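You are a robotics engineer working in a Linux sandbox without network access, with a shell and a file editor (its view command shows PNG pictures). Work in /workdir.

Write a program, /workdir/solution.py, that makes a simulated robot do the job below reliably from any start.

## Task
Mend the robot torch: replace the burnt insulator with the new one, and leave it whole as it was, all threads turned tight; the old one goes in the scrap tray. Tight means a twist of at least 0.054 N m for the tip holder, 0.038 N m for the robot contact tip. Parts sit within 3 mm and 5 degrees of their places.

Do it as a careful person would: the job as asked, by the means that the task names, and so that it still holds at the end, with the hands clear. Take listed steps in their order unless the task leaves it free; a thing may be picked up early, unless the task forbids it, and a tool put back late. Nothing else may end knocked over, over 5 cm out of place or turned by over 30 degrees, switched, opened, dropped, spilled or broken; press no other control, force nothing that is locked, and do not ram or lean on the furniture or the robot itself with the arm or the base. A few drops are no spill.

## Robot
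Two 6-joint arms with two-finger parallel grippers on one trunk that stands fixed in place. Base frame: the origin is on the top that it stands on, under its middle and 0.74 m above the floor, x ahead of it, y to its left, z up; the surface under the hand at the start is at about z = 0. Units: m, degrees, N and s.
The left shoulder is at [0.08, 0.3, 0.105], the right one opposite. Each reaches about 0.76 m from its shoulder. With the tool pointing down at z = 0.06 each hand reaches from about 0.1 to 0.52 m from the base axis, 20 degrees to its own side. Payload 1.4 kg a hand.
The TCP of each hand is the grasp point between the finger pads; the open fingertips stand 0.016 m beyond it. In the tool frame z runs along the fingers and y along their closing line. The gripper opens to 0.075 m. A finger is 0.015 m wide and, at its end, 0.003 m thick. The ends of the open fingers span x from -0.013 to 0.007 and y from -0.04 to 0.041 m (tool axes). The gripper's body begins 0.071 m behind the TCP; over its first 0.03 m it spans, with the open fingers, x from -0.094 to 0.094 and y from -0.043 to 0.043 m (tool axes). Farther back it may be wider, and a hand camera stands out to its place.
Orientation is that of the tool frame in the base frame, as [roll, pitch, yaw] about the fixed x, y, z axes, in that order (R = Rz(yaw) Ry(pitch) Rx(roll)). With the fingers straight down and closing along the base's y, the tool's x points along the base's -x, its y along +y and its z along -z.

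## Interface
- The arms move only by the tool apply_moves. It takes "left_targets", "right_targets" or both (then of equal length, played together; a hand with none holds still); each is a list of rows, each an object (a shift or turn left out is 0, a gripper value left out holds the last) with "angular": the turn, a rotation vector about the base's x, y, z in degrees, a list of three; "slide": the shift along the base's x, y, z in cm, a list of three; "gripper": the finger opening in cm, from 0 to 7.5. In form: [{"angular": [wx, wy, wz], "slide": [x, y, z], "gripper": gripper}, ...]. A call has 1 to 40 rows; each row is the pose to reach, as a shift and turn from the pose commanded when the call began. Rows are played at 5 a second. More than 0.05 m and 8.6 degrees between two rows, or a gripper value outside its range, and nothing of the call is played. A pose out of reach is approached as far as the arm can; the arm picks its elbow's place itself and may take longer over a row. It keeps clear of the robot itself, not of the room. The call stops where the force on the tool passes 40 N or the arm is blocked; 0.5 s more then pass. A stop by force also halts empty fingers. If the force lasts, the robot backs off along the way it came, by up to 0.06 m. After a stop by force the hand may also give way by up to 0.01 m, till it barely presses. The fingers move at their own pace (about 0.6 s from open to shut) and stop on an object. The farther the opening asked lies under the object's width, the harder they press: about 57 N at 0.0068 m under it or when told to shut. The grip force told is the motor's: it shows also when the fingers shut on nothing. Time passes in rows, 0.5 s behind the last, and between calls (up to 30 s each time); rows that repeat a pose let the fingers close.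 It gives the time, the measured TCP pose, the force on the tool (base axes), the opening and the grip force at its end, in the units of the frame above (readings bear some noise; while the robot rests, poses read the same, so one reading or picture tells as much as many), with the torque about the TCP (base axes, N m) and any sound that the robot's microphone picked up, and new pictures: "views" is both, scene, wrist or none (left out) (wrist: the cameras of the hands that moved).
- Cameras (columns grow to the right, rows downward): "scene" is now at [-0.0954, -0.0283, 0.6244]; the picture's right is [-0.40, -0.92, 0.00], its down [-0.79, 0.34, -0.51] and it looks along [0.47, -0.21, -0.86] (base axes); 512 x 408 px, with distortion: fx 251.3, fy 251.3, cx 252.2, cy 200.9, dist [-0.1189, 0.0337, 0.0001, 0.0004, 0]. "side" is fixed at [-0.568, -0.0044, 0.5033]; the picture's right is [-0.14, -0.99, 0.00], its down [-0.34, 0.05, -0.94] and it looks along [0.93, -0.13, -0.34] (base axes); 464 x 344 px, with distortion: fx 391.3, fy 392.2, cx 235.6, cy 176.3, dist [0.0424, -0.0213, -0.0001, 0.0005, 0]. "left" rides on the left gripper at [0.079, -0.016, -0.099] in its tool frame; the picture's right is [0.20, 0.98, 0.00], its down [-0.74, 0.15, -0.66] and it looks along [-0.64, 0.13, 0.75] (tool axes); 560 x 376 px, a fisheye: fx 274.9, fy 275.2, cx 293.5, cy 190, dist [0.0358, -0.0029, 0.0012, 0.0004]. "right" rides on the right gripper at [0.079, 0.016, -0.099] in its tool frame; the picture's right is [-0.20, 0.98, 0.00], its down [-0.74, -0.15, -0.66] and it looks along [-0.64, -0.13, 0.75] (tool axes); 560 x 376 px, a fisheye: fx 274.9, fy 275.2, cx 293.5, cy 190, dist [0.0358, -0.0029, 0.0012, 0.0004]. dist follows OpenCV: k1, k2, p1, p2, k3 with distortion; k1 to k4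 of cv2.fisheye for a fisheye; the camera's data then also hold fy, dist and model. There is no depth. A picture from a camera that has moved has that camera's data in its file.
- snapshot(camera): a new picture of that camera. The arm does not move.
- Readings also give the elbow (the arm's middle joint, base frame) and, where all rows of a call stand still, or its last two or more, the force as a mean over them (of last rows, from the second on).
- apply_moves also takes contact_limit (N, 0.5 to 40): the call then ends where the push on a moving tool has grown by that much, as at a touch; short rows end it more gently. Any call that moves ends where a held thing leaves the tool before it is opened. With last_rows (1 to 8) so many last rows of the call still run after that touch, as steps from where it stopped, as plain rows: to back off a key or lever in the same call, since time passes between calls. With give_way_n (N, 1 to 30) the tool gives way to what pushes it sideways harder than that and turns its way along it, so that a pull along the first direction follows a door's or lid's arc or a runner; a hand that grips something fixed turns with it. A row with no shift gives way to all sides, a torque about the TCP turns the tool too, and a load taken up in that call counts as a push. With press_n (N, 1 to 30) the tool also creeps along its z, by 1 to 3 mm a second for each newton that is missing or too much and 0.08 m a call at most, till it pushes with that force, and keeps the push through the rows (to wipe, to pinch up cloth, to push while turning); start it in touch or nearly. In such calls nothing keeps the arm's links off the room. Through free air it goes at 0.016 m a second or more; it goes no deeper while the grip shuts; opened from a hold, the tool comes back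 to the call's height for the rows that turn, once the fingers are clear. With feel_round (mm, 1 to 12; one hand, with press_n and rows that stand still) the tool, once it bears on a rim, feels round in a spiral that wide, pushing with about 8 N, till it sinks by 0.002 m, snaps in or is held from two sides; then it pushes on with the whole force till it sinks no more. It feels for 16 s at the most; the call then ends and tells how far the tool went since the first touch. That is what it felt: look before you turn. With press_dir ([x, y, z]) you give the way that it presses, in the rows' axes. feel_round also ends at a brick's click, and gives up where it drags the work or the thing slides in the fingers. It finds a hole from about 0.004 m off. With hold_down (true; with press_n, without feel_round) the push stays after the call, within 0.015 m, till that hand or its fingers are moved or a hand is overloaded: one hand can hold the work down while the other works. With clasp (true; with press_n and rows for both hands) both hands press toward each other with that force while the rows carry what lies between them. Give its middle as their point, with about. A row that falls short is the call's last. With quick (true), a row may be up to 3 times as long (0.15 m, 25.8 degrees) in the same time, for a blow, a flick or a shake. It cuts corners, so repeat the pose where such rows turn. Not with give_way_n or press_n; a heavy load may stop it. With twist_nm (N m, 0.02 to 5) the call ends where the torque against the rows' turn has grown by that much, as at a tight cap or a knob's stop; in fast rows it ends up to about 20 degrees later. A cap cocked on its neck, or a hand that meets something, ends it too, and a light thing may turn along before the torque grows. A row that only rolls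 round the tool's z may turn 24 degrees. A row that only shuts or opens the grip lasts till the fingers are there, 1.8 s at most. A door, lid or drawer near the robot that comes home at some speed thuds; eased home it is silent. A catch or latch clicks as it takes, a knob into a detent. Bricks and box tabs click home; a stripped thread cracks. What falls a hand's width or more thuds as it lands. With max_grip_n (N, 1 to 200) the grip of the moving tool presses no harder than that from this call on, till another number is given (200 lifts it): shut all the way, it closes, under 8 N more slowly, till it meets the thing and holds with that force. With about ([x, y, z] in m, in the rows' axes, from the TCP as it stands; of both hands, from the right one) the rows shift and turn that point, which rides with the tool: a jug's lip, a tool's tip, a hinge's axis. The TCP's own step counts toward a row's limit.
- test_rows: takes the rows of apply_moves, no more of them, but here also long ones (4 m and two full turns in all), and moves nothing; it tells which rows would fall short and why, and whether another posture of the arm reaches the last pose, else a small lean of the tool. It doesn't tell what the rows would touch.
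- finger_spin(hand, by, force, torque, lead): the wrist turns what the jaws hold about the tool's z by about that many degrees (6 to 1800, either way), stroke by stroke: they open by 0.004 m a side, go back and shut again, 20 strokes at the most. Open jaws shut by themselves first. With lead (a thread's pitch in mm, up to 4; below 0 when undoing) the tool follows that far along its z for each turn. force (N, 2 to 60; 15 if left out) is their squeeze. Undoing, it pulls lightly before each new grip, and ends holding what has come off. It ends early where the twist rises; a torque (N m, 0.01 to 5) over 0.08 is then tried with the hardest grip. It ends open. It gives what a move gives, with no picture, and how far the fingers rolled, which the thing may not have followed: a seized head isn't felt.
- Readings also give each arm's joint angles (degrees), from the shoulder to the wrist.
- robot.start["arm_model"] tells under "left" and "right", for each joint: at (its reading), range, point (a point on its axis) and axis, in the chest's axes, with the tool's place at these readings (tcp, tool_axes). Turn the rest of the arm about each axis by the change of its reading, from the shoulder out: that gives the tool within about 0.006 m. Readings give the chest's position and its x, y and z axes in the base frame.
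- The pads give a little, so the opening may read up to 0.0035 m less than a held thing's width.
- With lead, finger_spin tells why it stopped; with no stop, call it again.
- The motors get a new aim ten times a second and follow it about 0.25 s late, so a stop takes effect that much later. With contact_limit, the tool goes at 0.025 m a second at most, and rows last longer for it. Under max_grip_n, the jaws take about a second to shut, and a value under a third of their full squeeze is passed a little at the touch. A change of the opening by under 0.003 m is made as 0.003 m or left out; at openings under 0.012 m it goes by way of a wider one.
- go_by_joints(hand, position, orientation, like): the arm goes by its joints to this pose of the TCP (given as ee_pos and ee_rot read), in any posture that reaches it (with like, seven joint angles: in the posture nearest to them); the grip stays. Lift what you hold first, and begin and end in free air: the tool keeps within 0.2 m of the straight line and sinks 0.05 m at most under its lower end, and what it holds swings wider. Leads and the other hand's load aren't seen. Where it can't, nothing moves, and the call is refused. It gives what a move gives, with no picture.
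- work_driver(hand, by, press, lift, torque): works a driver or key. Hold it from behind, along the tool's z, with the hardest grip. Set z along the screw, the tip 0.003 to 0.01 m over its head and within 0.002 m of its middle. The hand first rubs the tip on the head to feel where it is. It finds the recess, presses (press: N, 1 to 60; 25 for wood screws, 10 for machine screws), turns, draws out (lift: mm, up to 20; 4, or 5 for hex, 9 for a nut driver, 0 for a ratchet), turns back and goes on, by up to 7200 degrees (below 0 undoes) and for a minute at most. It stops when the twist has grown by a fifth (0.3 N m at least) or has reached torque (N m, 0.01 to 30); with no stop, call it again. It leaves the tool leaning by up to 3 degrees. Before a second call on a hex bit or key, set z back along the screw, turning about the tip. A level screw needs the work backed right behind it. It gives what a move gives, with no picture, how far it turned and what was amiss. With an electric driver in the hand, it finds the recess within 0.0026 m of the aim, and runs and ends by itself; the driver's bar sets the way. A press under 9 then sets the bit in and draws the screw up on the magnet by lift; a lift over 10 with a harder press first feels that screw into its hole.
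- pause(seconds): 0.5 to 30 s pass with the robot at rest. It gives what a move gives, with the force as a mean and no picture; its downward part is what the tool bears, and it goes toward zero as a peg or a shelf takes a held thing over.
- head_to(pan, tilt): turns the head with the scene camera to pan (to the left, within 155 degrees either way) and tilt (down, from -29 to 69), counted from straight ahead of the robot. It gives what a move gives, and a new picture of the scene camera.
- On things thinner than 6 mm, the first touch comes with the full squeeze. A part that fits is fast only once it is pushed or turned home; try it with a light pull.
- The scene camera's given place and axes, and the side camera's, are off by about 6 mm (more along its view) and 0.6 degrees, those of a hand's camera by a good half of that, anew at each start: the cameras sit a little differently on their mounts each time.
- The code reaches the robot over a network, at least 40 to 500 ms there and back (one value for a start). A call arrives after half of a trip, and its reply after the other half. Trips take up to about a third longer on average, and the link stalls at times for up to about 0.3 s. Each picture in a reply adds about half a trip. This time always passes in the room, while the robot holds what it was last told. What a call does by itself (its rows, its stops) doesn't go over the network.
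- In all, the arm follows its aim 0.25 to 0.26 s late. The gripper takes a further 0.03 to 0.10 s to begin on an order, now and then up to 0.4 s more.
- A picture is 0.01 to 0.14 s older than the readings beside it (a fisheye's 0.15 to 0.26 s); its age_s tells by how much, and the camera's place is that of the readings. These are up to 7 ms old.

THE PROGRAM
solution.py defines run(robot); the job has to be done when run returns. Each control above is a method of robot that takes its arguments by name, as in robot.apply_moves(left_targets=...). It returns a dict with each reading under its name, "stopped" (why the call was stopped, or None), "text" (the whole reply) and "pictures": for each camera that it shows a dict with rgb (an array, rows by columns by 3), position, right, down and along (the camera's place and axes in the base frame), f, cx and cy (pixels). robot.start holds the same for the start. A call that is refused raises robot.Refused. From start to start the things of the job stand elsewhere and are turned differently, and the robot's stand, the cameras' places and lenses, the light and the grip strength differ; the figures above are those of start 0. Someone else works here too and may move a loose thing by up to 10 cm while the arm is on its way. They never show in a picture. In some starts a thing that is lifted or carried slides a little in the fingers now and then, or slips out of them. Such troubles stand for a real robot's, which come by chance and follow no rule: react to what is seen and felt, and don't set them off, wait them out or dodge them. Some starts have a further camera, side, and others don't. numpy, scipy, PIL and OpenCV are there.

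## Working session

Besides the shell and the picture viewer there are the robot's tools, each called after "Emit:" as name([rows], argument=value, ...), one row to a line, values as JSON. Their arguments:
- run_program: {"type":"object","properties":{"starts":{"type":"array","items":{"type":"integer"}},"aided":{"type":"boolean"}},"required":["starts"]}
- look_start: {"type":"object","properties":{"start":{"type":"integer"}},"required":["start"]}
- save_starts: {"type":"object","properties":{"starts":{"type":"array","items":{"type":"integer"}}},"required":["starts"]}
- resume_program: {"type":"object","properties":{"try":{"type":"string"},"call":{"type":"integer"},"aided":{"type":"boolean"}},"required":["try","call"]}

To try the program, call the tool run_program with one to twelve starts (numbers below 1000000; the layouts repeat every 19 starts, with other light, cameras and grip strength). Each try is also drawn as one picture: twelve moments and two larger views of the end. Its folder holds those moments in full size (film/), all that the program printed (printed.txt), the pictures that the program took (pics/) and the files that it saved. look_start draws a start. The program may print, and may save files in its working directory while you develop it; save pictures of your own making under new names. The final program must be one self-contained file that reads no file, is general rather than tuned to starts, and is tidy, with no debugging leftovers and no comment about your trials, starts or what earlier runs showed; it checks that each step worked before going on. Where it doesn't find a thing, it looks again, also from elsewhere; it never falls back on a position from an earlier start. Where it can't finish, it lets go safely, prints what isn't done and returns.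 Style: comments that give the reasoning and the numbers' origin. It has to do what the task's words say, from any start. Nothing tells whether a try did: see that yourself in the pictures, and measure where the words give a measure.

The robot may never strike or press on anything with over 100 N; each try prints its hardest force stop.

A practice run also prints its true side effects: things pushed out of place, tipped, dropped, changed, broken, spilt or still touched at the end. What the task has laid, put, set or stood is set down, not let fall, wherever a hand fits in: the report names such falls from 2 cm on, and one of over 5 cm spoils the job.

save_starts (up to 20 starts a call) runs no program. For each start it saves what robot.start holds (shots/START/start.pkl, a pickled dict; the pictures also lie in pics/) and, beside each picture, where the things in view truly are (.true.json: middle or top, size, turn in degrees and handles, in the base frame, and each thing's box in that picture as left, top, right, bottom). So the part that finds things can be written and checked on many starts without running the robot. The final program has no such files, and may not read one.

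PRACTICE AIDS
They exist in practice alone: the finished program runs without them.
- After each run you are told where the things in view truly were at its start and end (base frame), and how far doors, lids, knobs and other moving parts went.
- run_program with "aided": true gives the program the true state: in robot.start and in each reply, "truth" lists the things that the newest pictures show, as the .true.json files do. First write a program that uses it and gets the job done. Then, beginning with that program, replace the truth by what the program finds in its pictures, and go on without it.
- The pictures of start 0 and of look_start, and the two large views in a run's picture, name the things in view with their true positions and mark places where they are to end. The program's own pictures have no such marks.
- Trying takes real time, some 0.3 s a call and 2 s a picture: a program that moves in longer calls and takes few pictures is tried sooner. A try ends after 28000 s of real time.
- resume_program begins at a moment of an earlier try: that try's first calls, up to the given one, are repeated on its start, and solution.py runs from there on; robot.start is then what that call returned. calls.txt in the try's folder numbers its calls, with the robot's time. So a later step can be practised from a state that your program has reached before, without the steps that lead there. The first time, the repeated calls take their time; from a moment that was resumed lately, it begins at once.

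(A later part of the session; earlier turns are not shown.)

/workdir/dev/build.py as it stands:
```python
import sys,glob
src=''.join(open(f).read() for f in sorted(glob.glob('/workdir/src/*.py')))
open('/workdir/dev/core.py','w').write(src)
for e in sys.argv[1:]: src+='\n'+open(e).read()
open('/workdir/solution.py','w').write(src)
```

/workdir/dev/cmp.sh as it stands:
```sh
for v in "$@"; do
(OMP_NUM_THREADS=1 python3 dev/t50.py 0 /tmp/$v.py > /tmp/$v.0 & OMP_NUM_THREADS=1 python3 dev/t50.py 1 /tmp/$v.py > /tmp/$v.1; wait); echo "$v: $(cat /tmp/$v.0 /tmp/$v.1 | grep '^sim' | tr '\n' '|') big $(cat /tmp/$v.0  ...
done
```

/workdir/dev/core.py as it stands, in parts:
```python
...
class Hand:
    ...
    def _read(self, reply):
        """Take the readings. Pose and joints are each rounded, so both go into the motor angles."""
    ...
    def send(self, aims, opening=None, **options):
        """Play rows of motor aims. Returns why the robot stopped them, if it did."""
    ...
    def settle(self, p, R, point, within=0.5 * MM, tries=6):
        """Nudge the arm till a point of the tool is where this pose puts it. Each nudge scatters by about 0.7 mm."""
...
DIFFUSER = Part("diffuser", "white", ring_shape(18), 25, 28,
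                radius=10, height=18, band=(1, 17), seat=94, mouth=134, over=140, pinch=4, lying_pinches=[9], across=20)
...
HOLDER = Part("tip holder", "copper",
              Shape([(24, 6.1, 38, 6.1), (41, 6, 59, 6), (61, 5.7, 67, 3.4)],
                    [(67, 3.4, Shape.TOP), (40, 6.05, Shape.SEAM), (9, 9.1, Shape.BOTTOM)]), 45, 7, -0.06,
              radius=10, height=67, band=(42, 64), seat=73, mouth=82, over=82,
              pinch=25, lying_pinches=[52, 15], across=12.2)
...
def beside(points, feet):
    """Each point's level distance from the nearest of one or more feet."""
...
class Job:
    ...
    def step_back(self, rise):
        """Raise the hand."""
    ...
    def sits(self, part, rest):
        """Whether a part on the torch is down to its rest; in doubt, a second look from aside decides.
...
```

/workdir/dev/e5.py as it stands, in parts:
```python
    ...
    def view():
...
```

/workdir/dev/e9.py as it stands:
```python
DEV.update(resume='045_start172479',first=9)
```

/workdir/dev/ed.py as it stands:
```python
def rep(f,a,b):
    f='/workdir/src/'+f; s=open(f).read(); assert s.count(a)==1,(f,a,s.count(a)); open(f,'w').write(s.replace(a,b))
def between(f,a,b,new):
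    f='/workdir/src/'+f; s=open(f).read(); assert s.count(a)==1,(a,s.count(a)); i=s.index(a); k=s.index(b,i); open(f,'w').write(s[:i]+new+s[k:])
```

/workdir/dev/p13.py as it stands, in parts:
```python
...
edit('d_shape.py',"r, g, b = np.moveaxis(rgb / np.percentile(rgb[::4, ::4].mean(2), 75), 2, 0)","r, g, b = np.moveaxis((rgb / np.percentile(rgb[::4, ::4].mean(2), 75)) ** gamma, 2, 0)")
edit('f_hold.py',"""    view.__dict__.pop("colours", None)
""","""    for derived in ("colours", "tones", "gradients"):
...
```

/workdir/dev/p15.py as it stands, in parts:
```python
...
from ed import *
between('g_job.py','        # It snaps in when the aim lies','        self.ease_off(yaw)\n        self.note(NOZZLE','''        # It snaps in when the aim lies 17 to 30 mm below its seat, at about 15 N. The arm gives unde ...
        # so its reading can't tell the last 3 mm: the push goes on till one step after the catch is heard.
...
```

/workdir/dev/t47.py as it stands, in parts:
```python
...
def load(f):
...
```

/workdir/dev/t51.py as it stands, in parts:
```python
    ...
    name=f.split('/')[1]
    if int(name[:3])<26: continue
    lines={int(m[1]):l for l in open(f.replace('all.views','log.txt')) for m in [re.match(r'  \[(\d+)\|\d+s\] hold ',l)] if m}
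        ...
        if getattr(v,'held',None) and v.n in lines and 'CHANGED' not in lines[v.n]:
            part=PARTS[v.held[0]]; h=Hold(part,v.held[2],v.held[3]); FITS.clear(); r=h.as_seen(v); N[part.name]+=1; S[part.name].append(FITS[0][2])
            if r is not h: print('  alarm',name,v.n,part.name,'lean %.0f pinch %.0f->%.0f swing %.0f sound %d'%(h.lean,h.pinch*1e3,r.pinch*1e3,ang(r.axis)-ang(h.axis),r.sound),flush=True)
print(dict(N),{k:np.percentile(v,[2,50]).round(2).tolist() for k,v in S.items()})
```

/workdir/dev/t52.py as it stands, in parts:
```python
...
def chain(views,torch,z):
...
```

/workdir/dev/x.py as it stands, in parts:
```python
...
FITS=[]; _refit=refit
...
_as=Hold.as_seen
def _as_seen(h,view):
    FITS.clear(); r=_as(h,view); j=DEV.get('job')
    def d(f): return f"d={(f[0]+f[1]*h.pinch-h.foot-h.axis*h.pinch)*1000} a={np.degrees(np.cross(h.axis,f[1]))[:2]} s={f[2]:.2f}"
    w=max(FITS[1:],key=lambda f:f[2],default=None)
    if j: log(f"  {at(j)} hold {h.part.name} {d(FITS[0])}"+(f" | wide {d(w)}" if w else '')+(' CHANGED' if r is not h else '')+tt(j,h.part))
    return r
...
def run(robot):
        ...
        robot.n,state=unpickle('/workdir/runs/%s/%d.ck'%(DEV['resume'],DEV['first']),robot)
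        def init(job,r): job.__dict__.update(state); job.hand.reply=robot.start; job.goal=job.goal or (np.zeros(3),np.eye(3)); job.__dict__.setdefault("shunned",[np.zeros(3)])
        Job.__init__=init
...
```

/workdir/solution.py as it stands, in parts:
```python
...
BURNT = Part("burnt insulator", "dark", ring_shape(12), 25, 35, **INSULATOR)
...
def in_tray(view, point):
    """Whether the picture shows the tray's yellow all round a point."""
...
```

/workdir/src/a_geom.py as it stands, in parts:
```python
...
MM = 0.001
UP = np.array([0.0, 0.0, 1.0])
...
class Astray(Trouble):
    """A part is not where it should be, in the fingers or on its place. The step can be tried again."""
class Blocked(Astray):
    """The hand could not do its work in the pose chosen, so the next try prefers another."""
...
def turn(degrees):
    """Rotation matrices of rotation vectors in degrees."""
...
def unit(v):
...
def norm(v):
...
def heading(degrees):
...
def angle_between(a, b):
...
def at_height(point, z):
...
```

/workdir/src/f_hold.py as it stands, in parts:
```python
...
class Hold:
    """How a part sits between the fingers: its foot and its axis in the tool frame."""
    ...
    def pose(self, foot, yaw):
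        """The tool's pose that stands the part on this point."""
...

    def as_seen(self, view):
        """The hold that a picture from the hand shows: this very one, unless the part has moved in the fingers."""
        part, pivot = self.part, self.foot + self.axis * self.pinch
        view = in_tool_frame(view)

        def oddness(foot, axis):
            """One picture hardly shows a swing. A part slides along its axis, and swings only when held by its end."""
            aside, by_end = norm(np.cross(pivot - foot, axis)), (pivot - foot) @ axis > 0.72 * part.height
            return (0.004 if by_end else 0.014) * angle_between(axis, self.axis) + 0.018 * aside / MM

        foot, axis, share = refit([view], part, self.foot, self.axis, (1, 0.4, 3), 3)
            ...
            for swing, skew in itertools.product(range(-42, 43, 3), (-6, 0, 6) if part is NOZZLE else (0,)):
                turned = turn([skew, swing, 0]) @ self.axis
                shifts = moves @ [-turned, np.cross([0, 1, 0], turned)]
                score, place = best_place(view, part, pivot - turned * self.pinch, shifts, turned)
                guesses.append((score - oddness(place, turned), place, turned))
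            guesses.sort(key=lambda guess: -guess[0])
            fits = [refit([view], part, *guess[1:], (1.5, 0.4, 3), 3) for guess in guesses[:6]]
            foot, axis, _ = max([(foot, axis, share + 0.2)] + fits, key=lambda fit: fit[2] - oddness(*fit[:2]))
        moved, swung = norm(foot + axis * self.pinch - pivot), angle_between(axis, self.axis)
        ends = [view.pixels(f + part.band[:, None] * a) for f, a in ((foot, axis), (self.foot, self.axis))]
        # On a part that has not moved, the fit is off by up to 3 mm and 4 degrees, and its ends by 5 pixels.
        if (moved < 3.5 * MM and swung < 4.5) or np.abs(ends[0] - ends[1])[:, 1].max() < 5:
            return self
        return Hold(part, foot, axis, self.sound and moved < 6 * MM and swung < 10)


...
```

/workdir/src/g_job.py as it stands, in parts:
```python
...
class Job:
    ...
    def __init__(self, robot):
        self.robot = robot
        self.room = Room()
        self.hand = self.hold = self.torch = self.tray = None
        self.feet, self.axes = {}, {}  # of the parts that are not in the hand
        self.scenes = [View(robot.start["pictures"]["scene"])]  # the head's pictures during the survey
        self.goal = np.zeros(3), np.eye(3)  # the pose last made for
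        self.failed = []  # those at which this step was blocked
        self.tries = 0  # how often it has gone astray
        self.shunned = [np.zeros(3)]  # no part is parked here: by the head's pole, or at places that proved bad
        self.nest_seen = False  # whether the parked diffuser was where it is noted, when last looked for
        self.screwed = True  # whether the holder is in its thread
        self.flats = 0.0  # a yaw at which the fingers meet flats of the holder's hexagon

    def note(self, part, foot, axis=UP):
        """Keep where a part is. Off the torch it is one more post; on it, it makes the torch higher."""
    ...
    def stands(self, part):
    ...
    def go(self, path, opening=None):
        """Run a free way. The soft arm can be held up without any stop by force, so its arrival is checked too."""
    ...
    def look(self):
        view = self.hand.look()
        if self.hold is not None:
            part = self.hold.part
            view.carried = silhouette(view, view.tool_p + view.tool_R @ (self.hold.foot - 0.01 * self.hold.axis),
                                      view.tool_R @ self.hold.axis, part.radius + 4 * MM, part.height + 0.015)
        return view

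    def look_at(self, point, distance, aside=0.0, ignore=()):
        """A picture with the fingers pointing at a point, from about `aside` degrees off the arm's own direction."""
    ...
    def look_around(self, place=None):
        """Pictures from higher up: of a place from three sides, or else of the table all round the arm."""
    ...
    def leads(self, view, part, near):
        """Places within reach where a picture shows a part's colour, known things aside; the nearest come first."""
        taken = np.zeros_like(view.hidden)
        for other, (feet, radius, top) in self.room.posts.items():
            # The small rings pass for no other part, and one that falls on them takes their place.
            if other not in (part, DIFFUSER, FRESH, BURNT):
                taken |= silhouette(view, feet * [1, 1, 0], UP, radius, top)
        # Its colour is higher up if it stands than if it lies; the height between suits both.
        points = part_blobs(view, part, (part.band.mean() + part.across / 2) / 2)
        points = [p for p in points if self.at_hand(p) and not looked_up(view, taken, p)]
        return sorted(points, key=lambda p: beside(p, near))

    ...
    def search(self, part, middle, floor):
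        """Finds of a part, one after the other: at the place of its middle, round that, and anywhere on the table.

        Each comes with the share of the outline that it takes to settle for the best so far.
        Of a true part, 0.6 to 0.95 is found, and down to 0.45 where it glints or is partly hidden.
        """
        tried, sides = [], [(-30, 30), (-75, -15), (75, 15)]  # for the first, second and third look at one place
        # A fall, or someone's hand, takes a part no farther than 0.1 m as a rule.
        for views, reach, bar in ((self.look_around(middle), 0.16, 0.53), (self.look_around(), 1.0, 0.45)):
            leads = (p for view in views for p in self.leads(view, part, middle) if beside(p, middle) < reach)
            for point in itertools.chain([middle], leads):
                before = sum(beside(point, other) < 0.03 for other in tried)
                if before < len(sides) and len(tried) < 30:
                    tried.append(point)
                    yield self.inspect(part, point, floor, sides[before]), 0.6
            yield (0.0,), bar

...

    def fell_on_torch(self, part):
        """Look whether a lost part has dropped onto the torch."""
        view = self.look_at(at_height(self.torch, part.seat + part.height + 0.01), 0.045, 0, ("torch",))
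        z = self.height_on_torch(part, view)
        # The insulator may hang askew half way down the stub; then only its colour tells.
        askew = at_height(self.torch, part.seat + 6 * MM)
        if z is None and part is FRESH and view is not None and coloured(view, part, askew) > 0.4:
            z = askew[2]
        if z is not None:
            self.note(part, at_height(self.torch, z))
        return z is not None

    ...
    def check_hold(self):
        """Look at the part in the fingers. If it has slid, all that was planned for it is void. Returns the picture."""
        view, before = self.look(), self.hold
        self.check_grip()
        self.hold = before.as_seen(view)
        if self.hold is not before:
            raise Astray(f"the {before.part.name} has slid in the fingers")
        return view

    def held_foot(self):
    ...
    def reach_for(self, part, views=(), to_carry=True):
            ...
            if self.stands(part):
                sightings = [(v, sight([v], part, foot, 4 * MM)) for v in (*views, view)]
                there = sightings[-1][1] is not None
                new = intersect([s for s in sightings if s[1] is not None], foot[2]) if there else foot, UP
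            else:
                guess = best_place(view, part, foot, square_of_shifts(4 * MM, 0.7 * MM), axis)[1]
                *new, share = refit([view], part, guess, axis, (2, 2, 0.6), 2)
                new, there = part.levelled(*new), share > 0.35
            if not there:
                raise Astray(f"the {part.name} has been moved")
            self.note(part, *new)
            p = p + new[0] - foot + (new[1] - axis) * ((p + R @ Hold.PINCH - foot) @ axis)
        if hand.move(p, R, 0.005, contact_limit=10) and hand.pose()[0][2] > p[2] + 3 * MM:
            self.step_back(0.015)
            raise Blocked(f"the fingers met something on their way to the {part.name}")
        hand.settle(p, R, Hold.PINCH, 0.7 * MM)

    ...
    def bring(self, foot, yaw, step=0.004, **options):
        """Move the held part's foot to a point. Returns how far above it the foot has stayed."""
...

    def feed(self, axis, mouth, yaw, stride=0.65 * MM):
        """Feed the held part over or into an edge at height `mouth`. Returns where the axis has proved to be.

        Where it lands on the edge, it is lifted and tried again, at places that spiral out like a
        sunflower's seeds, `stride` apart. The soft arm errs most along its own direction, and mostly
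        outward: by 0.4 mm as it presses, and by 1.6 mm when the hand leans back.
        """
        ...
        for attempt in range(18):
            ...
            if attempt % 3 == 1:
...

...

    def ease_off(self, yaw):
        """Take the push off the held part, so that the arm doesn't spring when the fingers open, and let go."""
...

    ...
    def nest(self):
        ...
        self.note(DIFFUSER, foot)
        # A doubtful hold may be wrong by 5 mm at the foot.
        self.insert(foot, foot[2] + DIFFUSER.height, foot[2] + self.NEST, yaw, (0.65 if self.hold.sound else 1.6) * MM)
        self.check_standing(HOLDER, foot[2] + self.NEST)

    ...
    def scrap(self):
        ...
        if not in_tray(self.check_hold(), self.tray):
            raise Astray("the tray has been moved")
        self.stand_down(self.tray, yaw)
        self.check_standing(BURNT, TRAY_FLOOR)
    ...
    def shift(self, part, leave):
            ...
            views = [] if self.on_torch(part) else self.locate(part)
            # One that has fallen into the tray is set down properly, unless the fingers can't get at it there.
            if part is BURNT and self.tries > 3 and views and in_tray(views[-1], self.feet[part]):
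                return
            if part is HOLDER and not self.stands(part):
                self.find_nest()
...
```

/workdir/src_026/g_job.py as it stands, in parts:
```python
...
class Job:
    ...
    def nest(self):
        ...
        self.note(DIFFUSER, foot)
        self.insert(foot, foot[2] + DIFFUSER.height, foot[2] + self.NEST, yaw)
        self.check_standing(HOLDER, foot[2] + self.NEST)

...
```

```bash
cd /workdir && cp -r src src_048 && cat > dev/p16.py <<'E'
import sys; sys.path.insert(0,'/workdir/dev')
from ed import *
rep('f_hold.py','''        moved, swung = norm(foot + axis * self.pinch - pivot), angle_between(axis, self.axis)
''','''        # The fit tells the distance from the camera to 3 mm only, while the part stays within 1 mm of its axis.
        ray = unit(foot + axis * self.pinch - view.p)
        aside, slant = np.cross(foot - pivot, axis), np.cross(ray, axis)
        foot = foot - ray * np.clip(aside @ slant / (slant @ slant + (1 / 3) ** 2), -4 * MM, 4 * MM)
        moved, swung = norm(foot + axis * self.pinch - pivot), angle_between(axis, self.axis)
''')
rep('f_hold.py','''        return Hold(part, foot, axis, self.sound and moved < 6 * MM and swung < 10)
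''','''        return Hold(part, foot, axis, sound=False)
''')
between('g_job.py','    def feed(self','    def ease_off','''    def feed(self, axis, mouth, yaw):
        """Feed the held part over or into an edge at height `mouth`. Returns where the axis has proved to be.

        Where it lands on the edge, it is lifted and tried again, at places that spiral out like a
        sunflower's seeds, `stride` apart. The soft arm errs most along its own direction, and mostly
        outward: by 0.4 mm as it presses, and by 1.6 mm when the hand leans back.
        """
        # A doubtful hold may be wrong by 5 mm at the foot, sideways and in height.
        stride, doubt = (0.65 * MM, 3 * MM) if self.hold.sound else (1.6 * MM, 5 * MM)
        first = axis - (0.4 if self.hold.lean > 0 else 1.6) * MM * heading(yaw)
        for attempt in range(18):
            seed = stride * np.sqrt(attempt) * heading(42.5 + 137.5 * attempt)
            spot = first + turn(UP * yaw) @ (seed * [1.25, 0.8, 0])
            above = at_height(spot, mouth + doubt)
            self.bring(above, yaw, 0.005, free=not attempt)
            if attempt % 3 == 1:
                self.check_hold()
            self.hand.settle(*self.hold.pose(above, yaw), self.hold.foot)
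            if self.bring(at_height(spot, mouth - 2 * doubt + 0.5 * MM), yaw, 0.0015, free=False) < doubt:
                return (axis + self.held_foot()) / 2
        self.hold.sound = False
        raise Blocked(f"the {self.hold.part.name} did not go in")

    def insert(self, axis, mouth, rest, yaw):
        """Feed the held part in, press it down to `rest` with a few newtons, and let go."""
        axis = self.feed(axis, mouth, yaw)
        for press in (2.5 * MM, 6 * MM):
            if self.bring(at_height(axis, rest - press), yaw, free=False) < press + 0.7 * MM:
                break
        self.ease_off(yaw)

''')
rep('g_job.py','''        # A doubtful hold may be wrong by 5 mm at the foot.
        self.insert(foot, foot[2] + DIFFUSER.height, foot[2] + self.NEST, yaw, (0.65 if self.hold.sound else 1.6) * MM)
''','''        self.insert(foot, foot[2] + DIFFUSER.height, foot[2] + self.NEST, yaw)
''')
rep('g_job.py','''            if not there:
                raise Astray(f"the {part.name} has been moved")
            self.note(part, *new)
            p = p + new[0] - foot + (new[1] - axis) * ((p + R @ Hold.PINCH - foot) @ axis)
''','''            if there:
                self.note(part, *new)
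                p = p + new[0] - foot + (new[1] - axis) * ((p + R @ Hold.PINCH - foot) @ axis)
            elif not any(beside(p, place) < 0.02 for place, _ in self.failed):
                # It has been moved, or something hides it from this pose. If it is found here anew, it was hidden.
                raise Blocked(f"the {part.name} is not seen between the fingers")
''')
rep('g_job.py','''        self.goal = np.zeros(3), np.eye(3)  # the pose''','''        self.recent = []  # the hand's last pictures
        self.goal = np.zeros(3), np.eye(3)  # the pose''')
rep('g_job.py','''part.radius + 4 * MM, part.height + 0.015)
        return view
''','''part.radius + 4 * MM, part.height + 0.015)
        self.recent = [view] + self.recent[:2]
        return view
''')
rep('g_job.py','''        taken = np.zeros_like(view.hidden)
''','''        taken = view.carried.copy()
''')
rep('g_job.py','''        # A fall, or someone's hand, takes a part no farther than 0.1 m as a rule.
        for views, reach, bar in ((self.look_around(middle), 0.16, 0.53), (self.look_around(), 1.0, 0.45)):
''','''        near = itertools.chain(self.recent, self.look_around(middle))
        far = itertools.chain(self.look_around(), self.look_around(self.tray))
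        # A fall, or someone's hand, takes a part no farther than 0.1 m as a rule.
        for views, reach, bar in ((near, 0.16, 0.53), (far, 1.0, 0.45)):
''')
E
python3 dev/p16.py; grep -n "carried" src/a_geom.py; cp src_048/f_hold.py /tmp/old.py; cp src/f_hold.py /tmp/new.py; python3 dev/build.py dev/x.py
sed -i 's/job.__dict__.setdefault("shunned",\[np.zeros(3)\])/job.__dict__.setdefault("shunned",[np.zeros(3)]); job.recent=[]/; s/if a!=.scenes.}/if a not in ("scenes","recent")}/' dev/x.py; grep -c recent dev/x.py; time bash dev/cmp.sh old new; paste -d'\n' <(cat /tmp/old.0 /tmp/old.1 | grep real) <(cat /tmp/new.0 /tmp/new.1 | grep real) | awk 'NR%2{a=$0;next}{print a, "  ||", $(NF-6),$(NF-4),$(NF-2)}' | cut -c8-120
```

```text
170:        self.hidden = self.carried = np.zeros(self.rgb.shape[:2], bool)  # where the hand and its load are in the way
2
old: sim n 115 wrong 3 swing sd 2.4 foot median 2.5|sim n 115 wrong 4 swing sd 1.7 foot median 2.5| big 4
new: sim n 115 wrong 2 swing sd 2.4 foot median 0.9|sim n 115 wrong 5 swing sd 1.7 foot median 0.9| big 4
026_start11 135 tip ho pinch 25->38 swing 1 tilt 1 true t0   || 25->39 1 1
026_start14 158 burnt  pinch 4->9 swing -9 tilt 9 true t0   || 4->9 -9 9
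026_start7 33 nozzle pinch 36->56 swing -1 tilt 1 true t0   || 36->58 -1 1
027_start17 410 nozzle pinch 36->59 swing 0 tilt 0 true t0   || 36->58 0 0
027_start8 213 tip ho pinch 25->58 swing -3 tilt 6 true t5   || 25->55 -3 6
028_start19708 282 nozzle pinch 36->52 swing -1 tilt 0 true -   || 36->53 -1 0
028_start21120 129 burnt  pinch 2->9 swing -6 tilt 6 true -   || 2->6 -6 6
028_start26043 108 tip ho pinch 38->66 swing -2 tilt 3 true -   || 38->65 -2 3
029_start12 121 tip ho pinch 26->34 swing 2 tilt 2 true t0   || 26->35 2 2
033_start2 159 new in pinch 4->12 swing -3 tilt 3 true t0   || 4->12 -3 3
035_start34912 132 burnt  pinch 2->2 swing 0 tilt 0 true -   || 2->2 0 0
035_start39787 277 nozzle pinch 37->51 swing -1 tilt 0 true -   || 37->53 -1 0
035_start40768 107 tip ho pinch 25->25 swing 0 tilt 0 true -   || 25->25 0 0
036_start13 311 nozzle pinch 35->90 swing 14 tilt 17 true t18   || 35->89 14 17
036_start7 38 nozzle pinch 36->41 swing 0 tilt 0 true t0   || 36->41 0 0
036_start7 324 nozzle pinch 36->73 swing 10 tilt 12 true t13   || 36->72 10 12
026_start11 140 tip ho pinch 40->50 swing -0 tilt 1 true t1   || 40->52 -0 1
026_start14 319 nozzle pinch 36->49 swing -1 tilt 1 true t0   || 36->50 -1 1
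026_start7 259 tip ho pinch 25->48 swing 1 tilt 1 true t0   || 25->45 1 1
027_start7 110 tip ho pinch 26->57 swing 18 tilt 18 true t17   || 26->57 18 18
028_start19708 34 nozzle pinch 35->54 swing -1 tilt 1 true -   || 35->54 -1 1
028_start19708 286 nozzle pinch 52->60 swing 1 tilt 1 true -   || 52->60 1 1
028_start26043 106 tip ho pinch 26->38 swing 2 tilt 2 true -   || 26->35 2 2
029_start12 49 nozzle pinch 37->57 swing -2 tilt 1 true t0   || 37->57 -2 1
029_start2 105 tip ho pinch 25->56 swing -1 tilt 2 true t2   || 25->55 -1 2
035_start34912 130 burnt  pinch 4->4 swing 0 tilt 0 true -   || 4->4 0 0
035_start35884 253 nozzle pinch 35->54 swing -1 tilt 1 true -   || 35->56 -1 1
035_start39787 297 nozzle pinch 37->50 swing -1 tilt 1 true -   || 37->51 -1 1
036_start10 289 nozzle pinch 35->72 swing -1 tilt 5 true t5   || 35->72 -1 5
036_start6 34 nozzle pinch 36->46 swing -2 tilt 1 true t1   || 36->46 -2 1
036_start7 121 tip ho pinch 26->38 swing -0 tilt 0 true t0   || 26->37 -0 0
real	1m29.633s
user	2m50.356s
sys	0m5.419s
```

```bash
cd /workdir && sed -i 's/int(name\[:3\])<26/int(name[:3])<35/; s/ and .CHANGED. not in lines\[v.n\]//' dev/t51.py && (OMP_NUM_THREADS=1 python3 dev/t51.py 0 > /tmp/a0 & OMP_NUM_THREADS=1 python3 dev/t51.py 1 > /tmp/a1; wait); cat /tmp/a0 /tmp/a1 | cut -c1-110; echo "DEV.update(resume='048_start373215',first=5,last=6)" > dev/e9.py; python3 dev/build.py dev/x.py dev/e9.py
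```

```text
  alarm 036_start10 289 nozzle lean 14 pinch 35->72 swing -1 sound 0
  alarm 036_start7 38 nozzle lean 10 pinch 36->41 swing 0 sound 0
  alarm 036_start7 121 tip holder lean 6 pinch 26->37 swing -0 sound 0
  alarm 036_start7 324 nozzle lean 10 pinch 36->72 swing 10 sound 0
  alarm 047_start346797 262 nozzle lean 10 pinch 37->41 swing 0 sound 0
  alarm 047_start519386 167 tip holder lean 6 pinch 26->46 swing 0 sound 0
  alarm 048_start795889 261 nozzle lean 14 pinch 36->58 swing 0 sound 0
{'nozzle': 210, 'diffuser': 200, 'tip holder': 166, 'burnt insulator': 116, 'new insulator': 85} {'nozzle': [0
  alarm 035_start35884 253 nozzle lean 10 pinch 35->56 swing -1 sound 0
  alarm 035_start39787 277 nozzle lean 14 pinch 37->53 swing -1 sound 0
  alarm 035_start39787 297 nozzle lean 14 pinch 37->51 swing -1 sound 0
  alarm 036_start13 311 nozzle lean 10 pinch 35->89 swing 14 sound 0
  alarm 036_start6 34 nozzle lean 14 pinch 36->46 swing -2 sound 0
  alarm 048_start449567 167 tip holder lean 6 pinch 25->39 swing 2 sound 0
{'nozzle': 217, 'diffuser': 198, 'tip holder': 154, 'burnt insulator': 112, 'new insulator': 87} {'nozzle': [0
```

Emit:
resume_program(try="048_start373215", call=162)

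```text
start 373215: the program ran to its end; ended at 439 s after 30 calls; force stops 0; side effects: none; picture: runs/049_start373215/film.png
truly, at the start (base frame, m): new insulator middle [0.321, -0.26, 0.006], turned 57.0 degrees; robot contact tip middle [0.334, -0.217, 0.123], turned -45.0 degrees; long gas nozzle middle [0.334, -0.217, 0.095], turned -45.0 degrees; scrap top [0.536, -0.404, 0.004], turned -67.0 degrees; magnifying glass middle [0.239, 0.395, 0.009], turned -20.0 degrees; scrap tray middle [0.536, -0.404, 0.013], turned -67.0 degrees; parts block middle [0.293, -0.079, 0.009], turned -15.0 degrees; leaflet middle [0.574, -0.08, 0.133], turned -50.0 degrees
truly, at the end (base frame, m): new insulator middle [0.335, -0.217, 0.076], turned 55.0 degrees; gas diffuser middle [0.239, -0.367, 0.009], turned -82.0 degrees; tip holder middle [0.242, -0.367, 0.029], turned 95.0 degrees; robot contact tip middle [0.242, -0.367, 0.058], turned 95.0 degrees; long gas nozzle middle [0.184, -0.028, 0.047], turned 144.0 degrees; burnt insulator middle [0.533, -0.387, 0.01], turned -73.0 degrees; scrap top [0.536, -0.404, 0.004], turned -67.0 degrees; magnifying glass middle [0.239, 0.395, 0.009], turned -20.0 degrees; parts block middle [0.293, -0.079, 0.009], turned -15.0 degrees; leaflet middle [0.574, -0.08, 0.133], turned -50.0 degrees; scrap tray middle [0.536, -0.404, 0.013], turned -67.0 degrees
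Trying again: the new insulator is not seen between the fingers.
The torch is mended.
```

```bash
cd /workdir && cat > dev/e9.py <<'E'
DEV.update(resume='048_start580910',first=6,last=7,call=206)
_sh=Job.shift
def _lost_shift(j,part,leave):
    if 'done' not in DEV:
        DEV['done']=1; d='/workdir/runs/'+DEV['resume']; n=DEV['call']
        e=[e for e in pickle.load(open(d+'/send.pkl','rb')) if e['n']<=n][-1]
        h=j.hand; h._read(j.robot.start); h.aim,h.sag=e['aim'],e['sag']; j.robot.n=n
        j.note(HOLDER,at_height(j.torch,0.077)); j.step_back(0.02); j.sits(HOLDER,0.077)
    return _sh(j,part,leave)
Job.shift=_lost_shift
E
python3 dev/build.py dev/x.py dev/e9.py
```

```text
(no output)
```

Emit:
resume_program(try="048_start580910", call=206)

```text
start 580910: the program ran to its end; ended at 818 s after 133 calls; force stops 0; side effects: none; picture: runs/050_start580910/film.png
truly, at the start (base frame, m): new insulator middle [0.164, -0.002, 0.006], turned -40.0 degrees; robot contact tip middle [0.299, -0.182, 0.123], turned -45.0 degrees; long gas nozzle middle [0.299, -0.182, 0.095], turned -45.0 degrees; scrap top [0.383, -0.119, 0.004], turned -124.0 degrees; scrap tray middle [0.383, -0.119, 0.013], turned -124.0 degrees; parts block middle [0.257, 0.037, 0.009], turned -40.0 degrees; magnifying glass middle [0.204, 0.43, 0.009], turned -20.0 degrees; leaflet middle [0.617, -0.059, 0.133], turned -49.0 degrees
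truly, at the end (base frame, m): new insulator middle [0.299, -0.182, 0.076], turned -84.0 degrees; gas diffuser middle [0.168, -0.146, 0.009], turned 29.0 degrees; tip holder middle [0.299, -0.182, 0.093], turned 84.0 degrees; robot contact tip middle [0.299, -0.182, 0.123], turned 84.0 degrees; long gas nozzle middle [0.417, -0.315, 0.047], turned -33.0 degrees; burnt insulator middle [0.384, -0.119, 0.01], turned -116.0 degrees; scrap top [0.383, -0.119, 0.004], turned -124.0 degrees; scrap tray middle [0.383, -0.119, 0.013], turned -124.0 degrees; parts block middle [0.257, 0.037, 0.009], turned -40.0 degrees; magnifying glass middle [0.204, 0.43, 0.009], turned -20.0 degrees; leaflet middle [0.617, -0.059, 0.133], turned -49.0 degrees
Trying again: the tip holder is not on the torch.
Trying again: the tip holder is not standing.
Trying again: the tip holder needs a better hold.
The torch is mended.
```

```bash
cd /workdir; cut -c1-160 runs/050_start580910/log.txt | grep -v " hold tip"
```

```text
6 screw in the tip holder (call 186, real 0s)
  [208|472s] seat tip holder dz=5.8 share 0.00
  [210|477s] seat tip holder dz=-5.4 share 0.00
>>> Trying again: the tip holder is not on the torch.
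  [212|481s] seat tip holder dz=3.9 share 0.00
  [212|481s] inspect tip holder at [ 300.11 -167.6    53.  ] -> no
  [216|491s] inspect tip holder at [ 354.09 -134.57   29.55] -> foot [ 313.92 -124.21   30.29] axis [ 0.92 -0.04 -0.39] share 0.85
  [220|515s] inspect diffuser at [ 167.43 -134.72    8.9 ] -> foot [ 167.48 -134.98    0.  ] axis [-0. -0.  1.] share 0.84
  [230|535s] grip tip holder w=15.4 lean 30.7 tilt 90 yaw -35 at [ 313.1  -127.31   29.17]
  [238|555s] let go at [199.97   8.25  10.  ] r=0.33
>>> Trying again: the tip holder is not standing.
  [244|567s] inspect tip holder at [158.11  40.76   9.43] -> foot [202.67  14.09   9.21] axis [-0.81  0.58 -0.06] share 0.85
  [248|585s] inspect diffuser at [ 167.48 -134.98    9.  ] -> foot [ 167.04 -134.75    0.  ] axis [-0. -0.  1.] share 0.85
  [258|601s] grip tip holder w=10.6 lean 59.4 tilt 4 yaw 68 at [203.11  10.66   9.51]
  [272|627s] let go at [ 165.92 -128.4    11.15] r=0.19
  [272|627s] pecks 1: (1.6 0.3 3.0) dz=2.1
>>> Trying again: the tip holder needs a better hold.
  [278|646s] inspect tip holder at [ 167.34 -128.9    62.  ] -> foot [ 167.74 -129.93    9.  ] axis [-0.  0.  1.] share 0.78
  [284|656s] grip tip holder w=11.5 lean 5.9 tilt 0 yaw 45 at [ 167.63 -129.56    9.34]
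  [297|678s] let go at [ 299.63 -167.54   77.12] r=0.26
  [297|678s] pecks 1: (-0.5 0.3 0.8) dz=0.1
  [299|681s] seat tip holder dz=4.3 share 0.72
    ![324] t=792.0 ['e grew by the amount asked; the commanded pose is now the measured one']
  [334|809s] twist True lags [0.5 1.6 1.7 1.2 1.6 1.7 2.3 0.3]
  [337|814s] seat tip holder dz=0.1 share 0.73
>>> The torch is mended.
end real 533s cpu 18s mem 166MB
```

```bash
cd /workdir && python3 - <<'E'
s=open('src/f_hold.py').read()
s=s.replace("        # On a part that has not moved","        REC.append((moved/MM,swung,np.abs(ends[0] - ends[1])[:, 1].max()))\n        # On a part that has not moved")
open('/tmp/rec.py','w').write('REC=[]\n'+s)
t=open('dev/t51.py').read()
t=t.replace("S[part.name].append(FITS[0][2])","S[name,part.name].append(REC[-1]) if r is h else 0").replace("if r is not h: print","if 0: print")
t=t[:t.index('print(dict(N)')]+"pickle.dump(dict(S),open('/tmp/S'+sys.argv[1],'wb'))\n"
open('dev/t53.py','w').write(t)
E
(OMP_NUM_THREADS=1 python3 dev/t53.py 0 /tmp/rec.py & OMP_NUM_THREADS=1 python3 dev/t53.py 1 /tmp/rec.py; wait); python3 - <<'E'
import pickle,numpy as np
np.set_printoptions(precision=1,suppress=True)
S={**pickle.load(open('/tmp/S0','rb')),**pickle.load(open('/tmp/S1','rb'))}
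for part in sorted({k[1] for k in S}):
    A=np.vstack([v for k,v in S.items() if k[1]==part]); closeness=np.minimum(np.maximum(A[:,0]/3.5,A[:,1]/4.5),A[:,2]/5)
    med=[np.median(np.minimum(np.maximum(np.array(v)[:,0]/3.5,np.array(v)[:,1]/4.5),np.array(v)[:,2]/5)) for k,v in S.items() if k[1]==part]
    print(part,len(A),'mm/deg/px 50%',np.percentile(A,50,0),'99%',np.percentile(A,99,0),'share of limit: 99%% %.2f, worst start median %.2f'%(np.percentile(closeness,99),max(med)))
E
```

```text
burnt insulator 228 mm/deg/px 50% [0.4 1.5 0.7] 99% [1.6 7.2 2.3] share of limit: 99% 0.46, worst start median 0.73
diffuser 398 mm/deg/px 50% [0.5 1.4 0.9] 99% [2.6 2.7 3.5] share of limit: 99% 0.69, worst start median 0.67
new insulator 174 mm/deg/px 50% [0.4 1.2 0.6] 99% [2.6 5.5 3.5] share of limit: 99% 0.69, worst start median 0.70
nozzle 417 mm/deg/px 50% [0.4 0.9 1.3] 99% [1.8 4.2 4.8] share of limit: 99% 0.74, worst start median 0.70
tip holder 324 mm/deg/px 50% [0.5 1.  0.6] 99% [1.8 3.1 4.8] share of limit: 99% 0.68, worst start median 0.47
```

```bash
cd /workdir && cat > dev/p17.py <<'E'
import sys; sys.path.insert(0,'/workdir/dev')
from ed import *
rep('f_hold.py','''    def as_seen(self, view):
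        """The hold that a picture from the hand shows: this very one, unless the part has moved in the fingers."""
''','''    def as_seen(self, view, slack=1.0):
        """The hold that a picture from the hand shows: this very one, unless the part has moved in the fingers.

        `slack` widens what passes for not having moved.
        """
''')
rep('f_hold.py','''        if (moved < 3.5 * MM and swung < 4.5) or np.abs(ends[0] - ends[1])[:, 1].max() < 5:
''','''        if min(max(moved / (3.5 * MM), swung / 4.5), np.abs(ends[0] - ends[1])[:, 1].max() / 5) < slack:
''')
rep('g_job.py','''        self.hold = before.as_seen(view)
''','''        # A small slide that shows again at every new try is the camera's error; true ones are 7 mm and more.
        self.hold = before.as_seen(view, 1 + self.tries / 12)
''')
rep('g_job.py','''            elif not any(beside(p, place) < 0.02 for place, _ in self.failed):
                # It has been moved, or something hides it from this pose. If it is found here anew, it was hidden.
                raise Blocked(f"the {part.name} is not seen between the fingers")
''','''            else:
                self.missed(part.name)
''')
rep('g_job.py','''    def fell_on_torch(self, part):''','''    def missed(self, name):
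        """A last look has missed a thing, so look for it anew. If that has led here again, it is merely hidden."""
        if not any(beside(self.goal[0], place) < 0.02 for place, _ in self.failed):
            raise Blocked(f"the {name} is not seen where it was")

    def fell_on_torch(self, part):''')
rep('g_job.py','''            raise Astray("the tray has been moved")
''','''            self.missed("tray")
''')
rep('g_job.py','''            # One that has fallen into the tray is set down properly, unless the fingers can't get at it there.
            if part is BURNT and self.tries > 3 and views and in_tray(views[-1], self.feet[part]):
                return
''','''            # A part that has come by itself to where it is wanted is set down anew, unless that keeps going astray.
            if self.tries > 3 and views and (in_tray(views[-1], self.feet[part]) if part is BURNT
                                             else leave == self.put_aside and self.stands(part)):
                return
''')
E
python3 dev/p17.py; sed -i 's/^def _as_seen(h,view):/def _as_seen(h,view,*a):/; s/r=_as(h,view);/r=_as(h,view,*a);/' dev/x.py; python3 dev/build.py; cp solution.py final_e.py; python3 -m pyflakes solution.py 2>&1 | head; awk 'length>120' solution.py | wc -l; python3 dev/build.py dev/x.py
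```

```text
python3.13: No module named pyflakes
0
```

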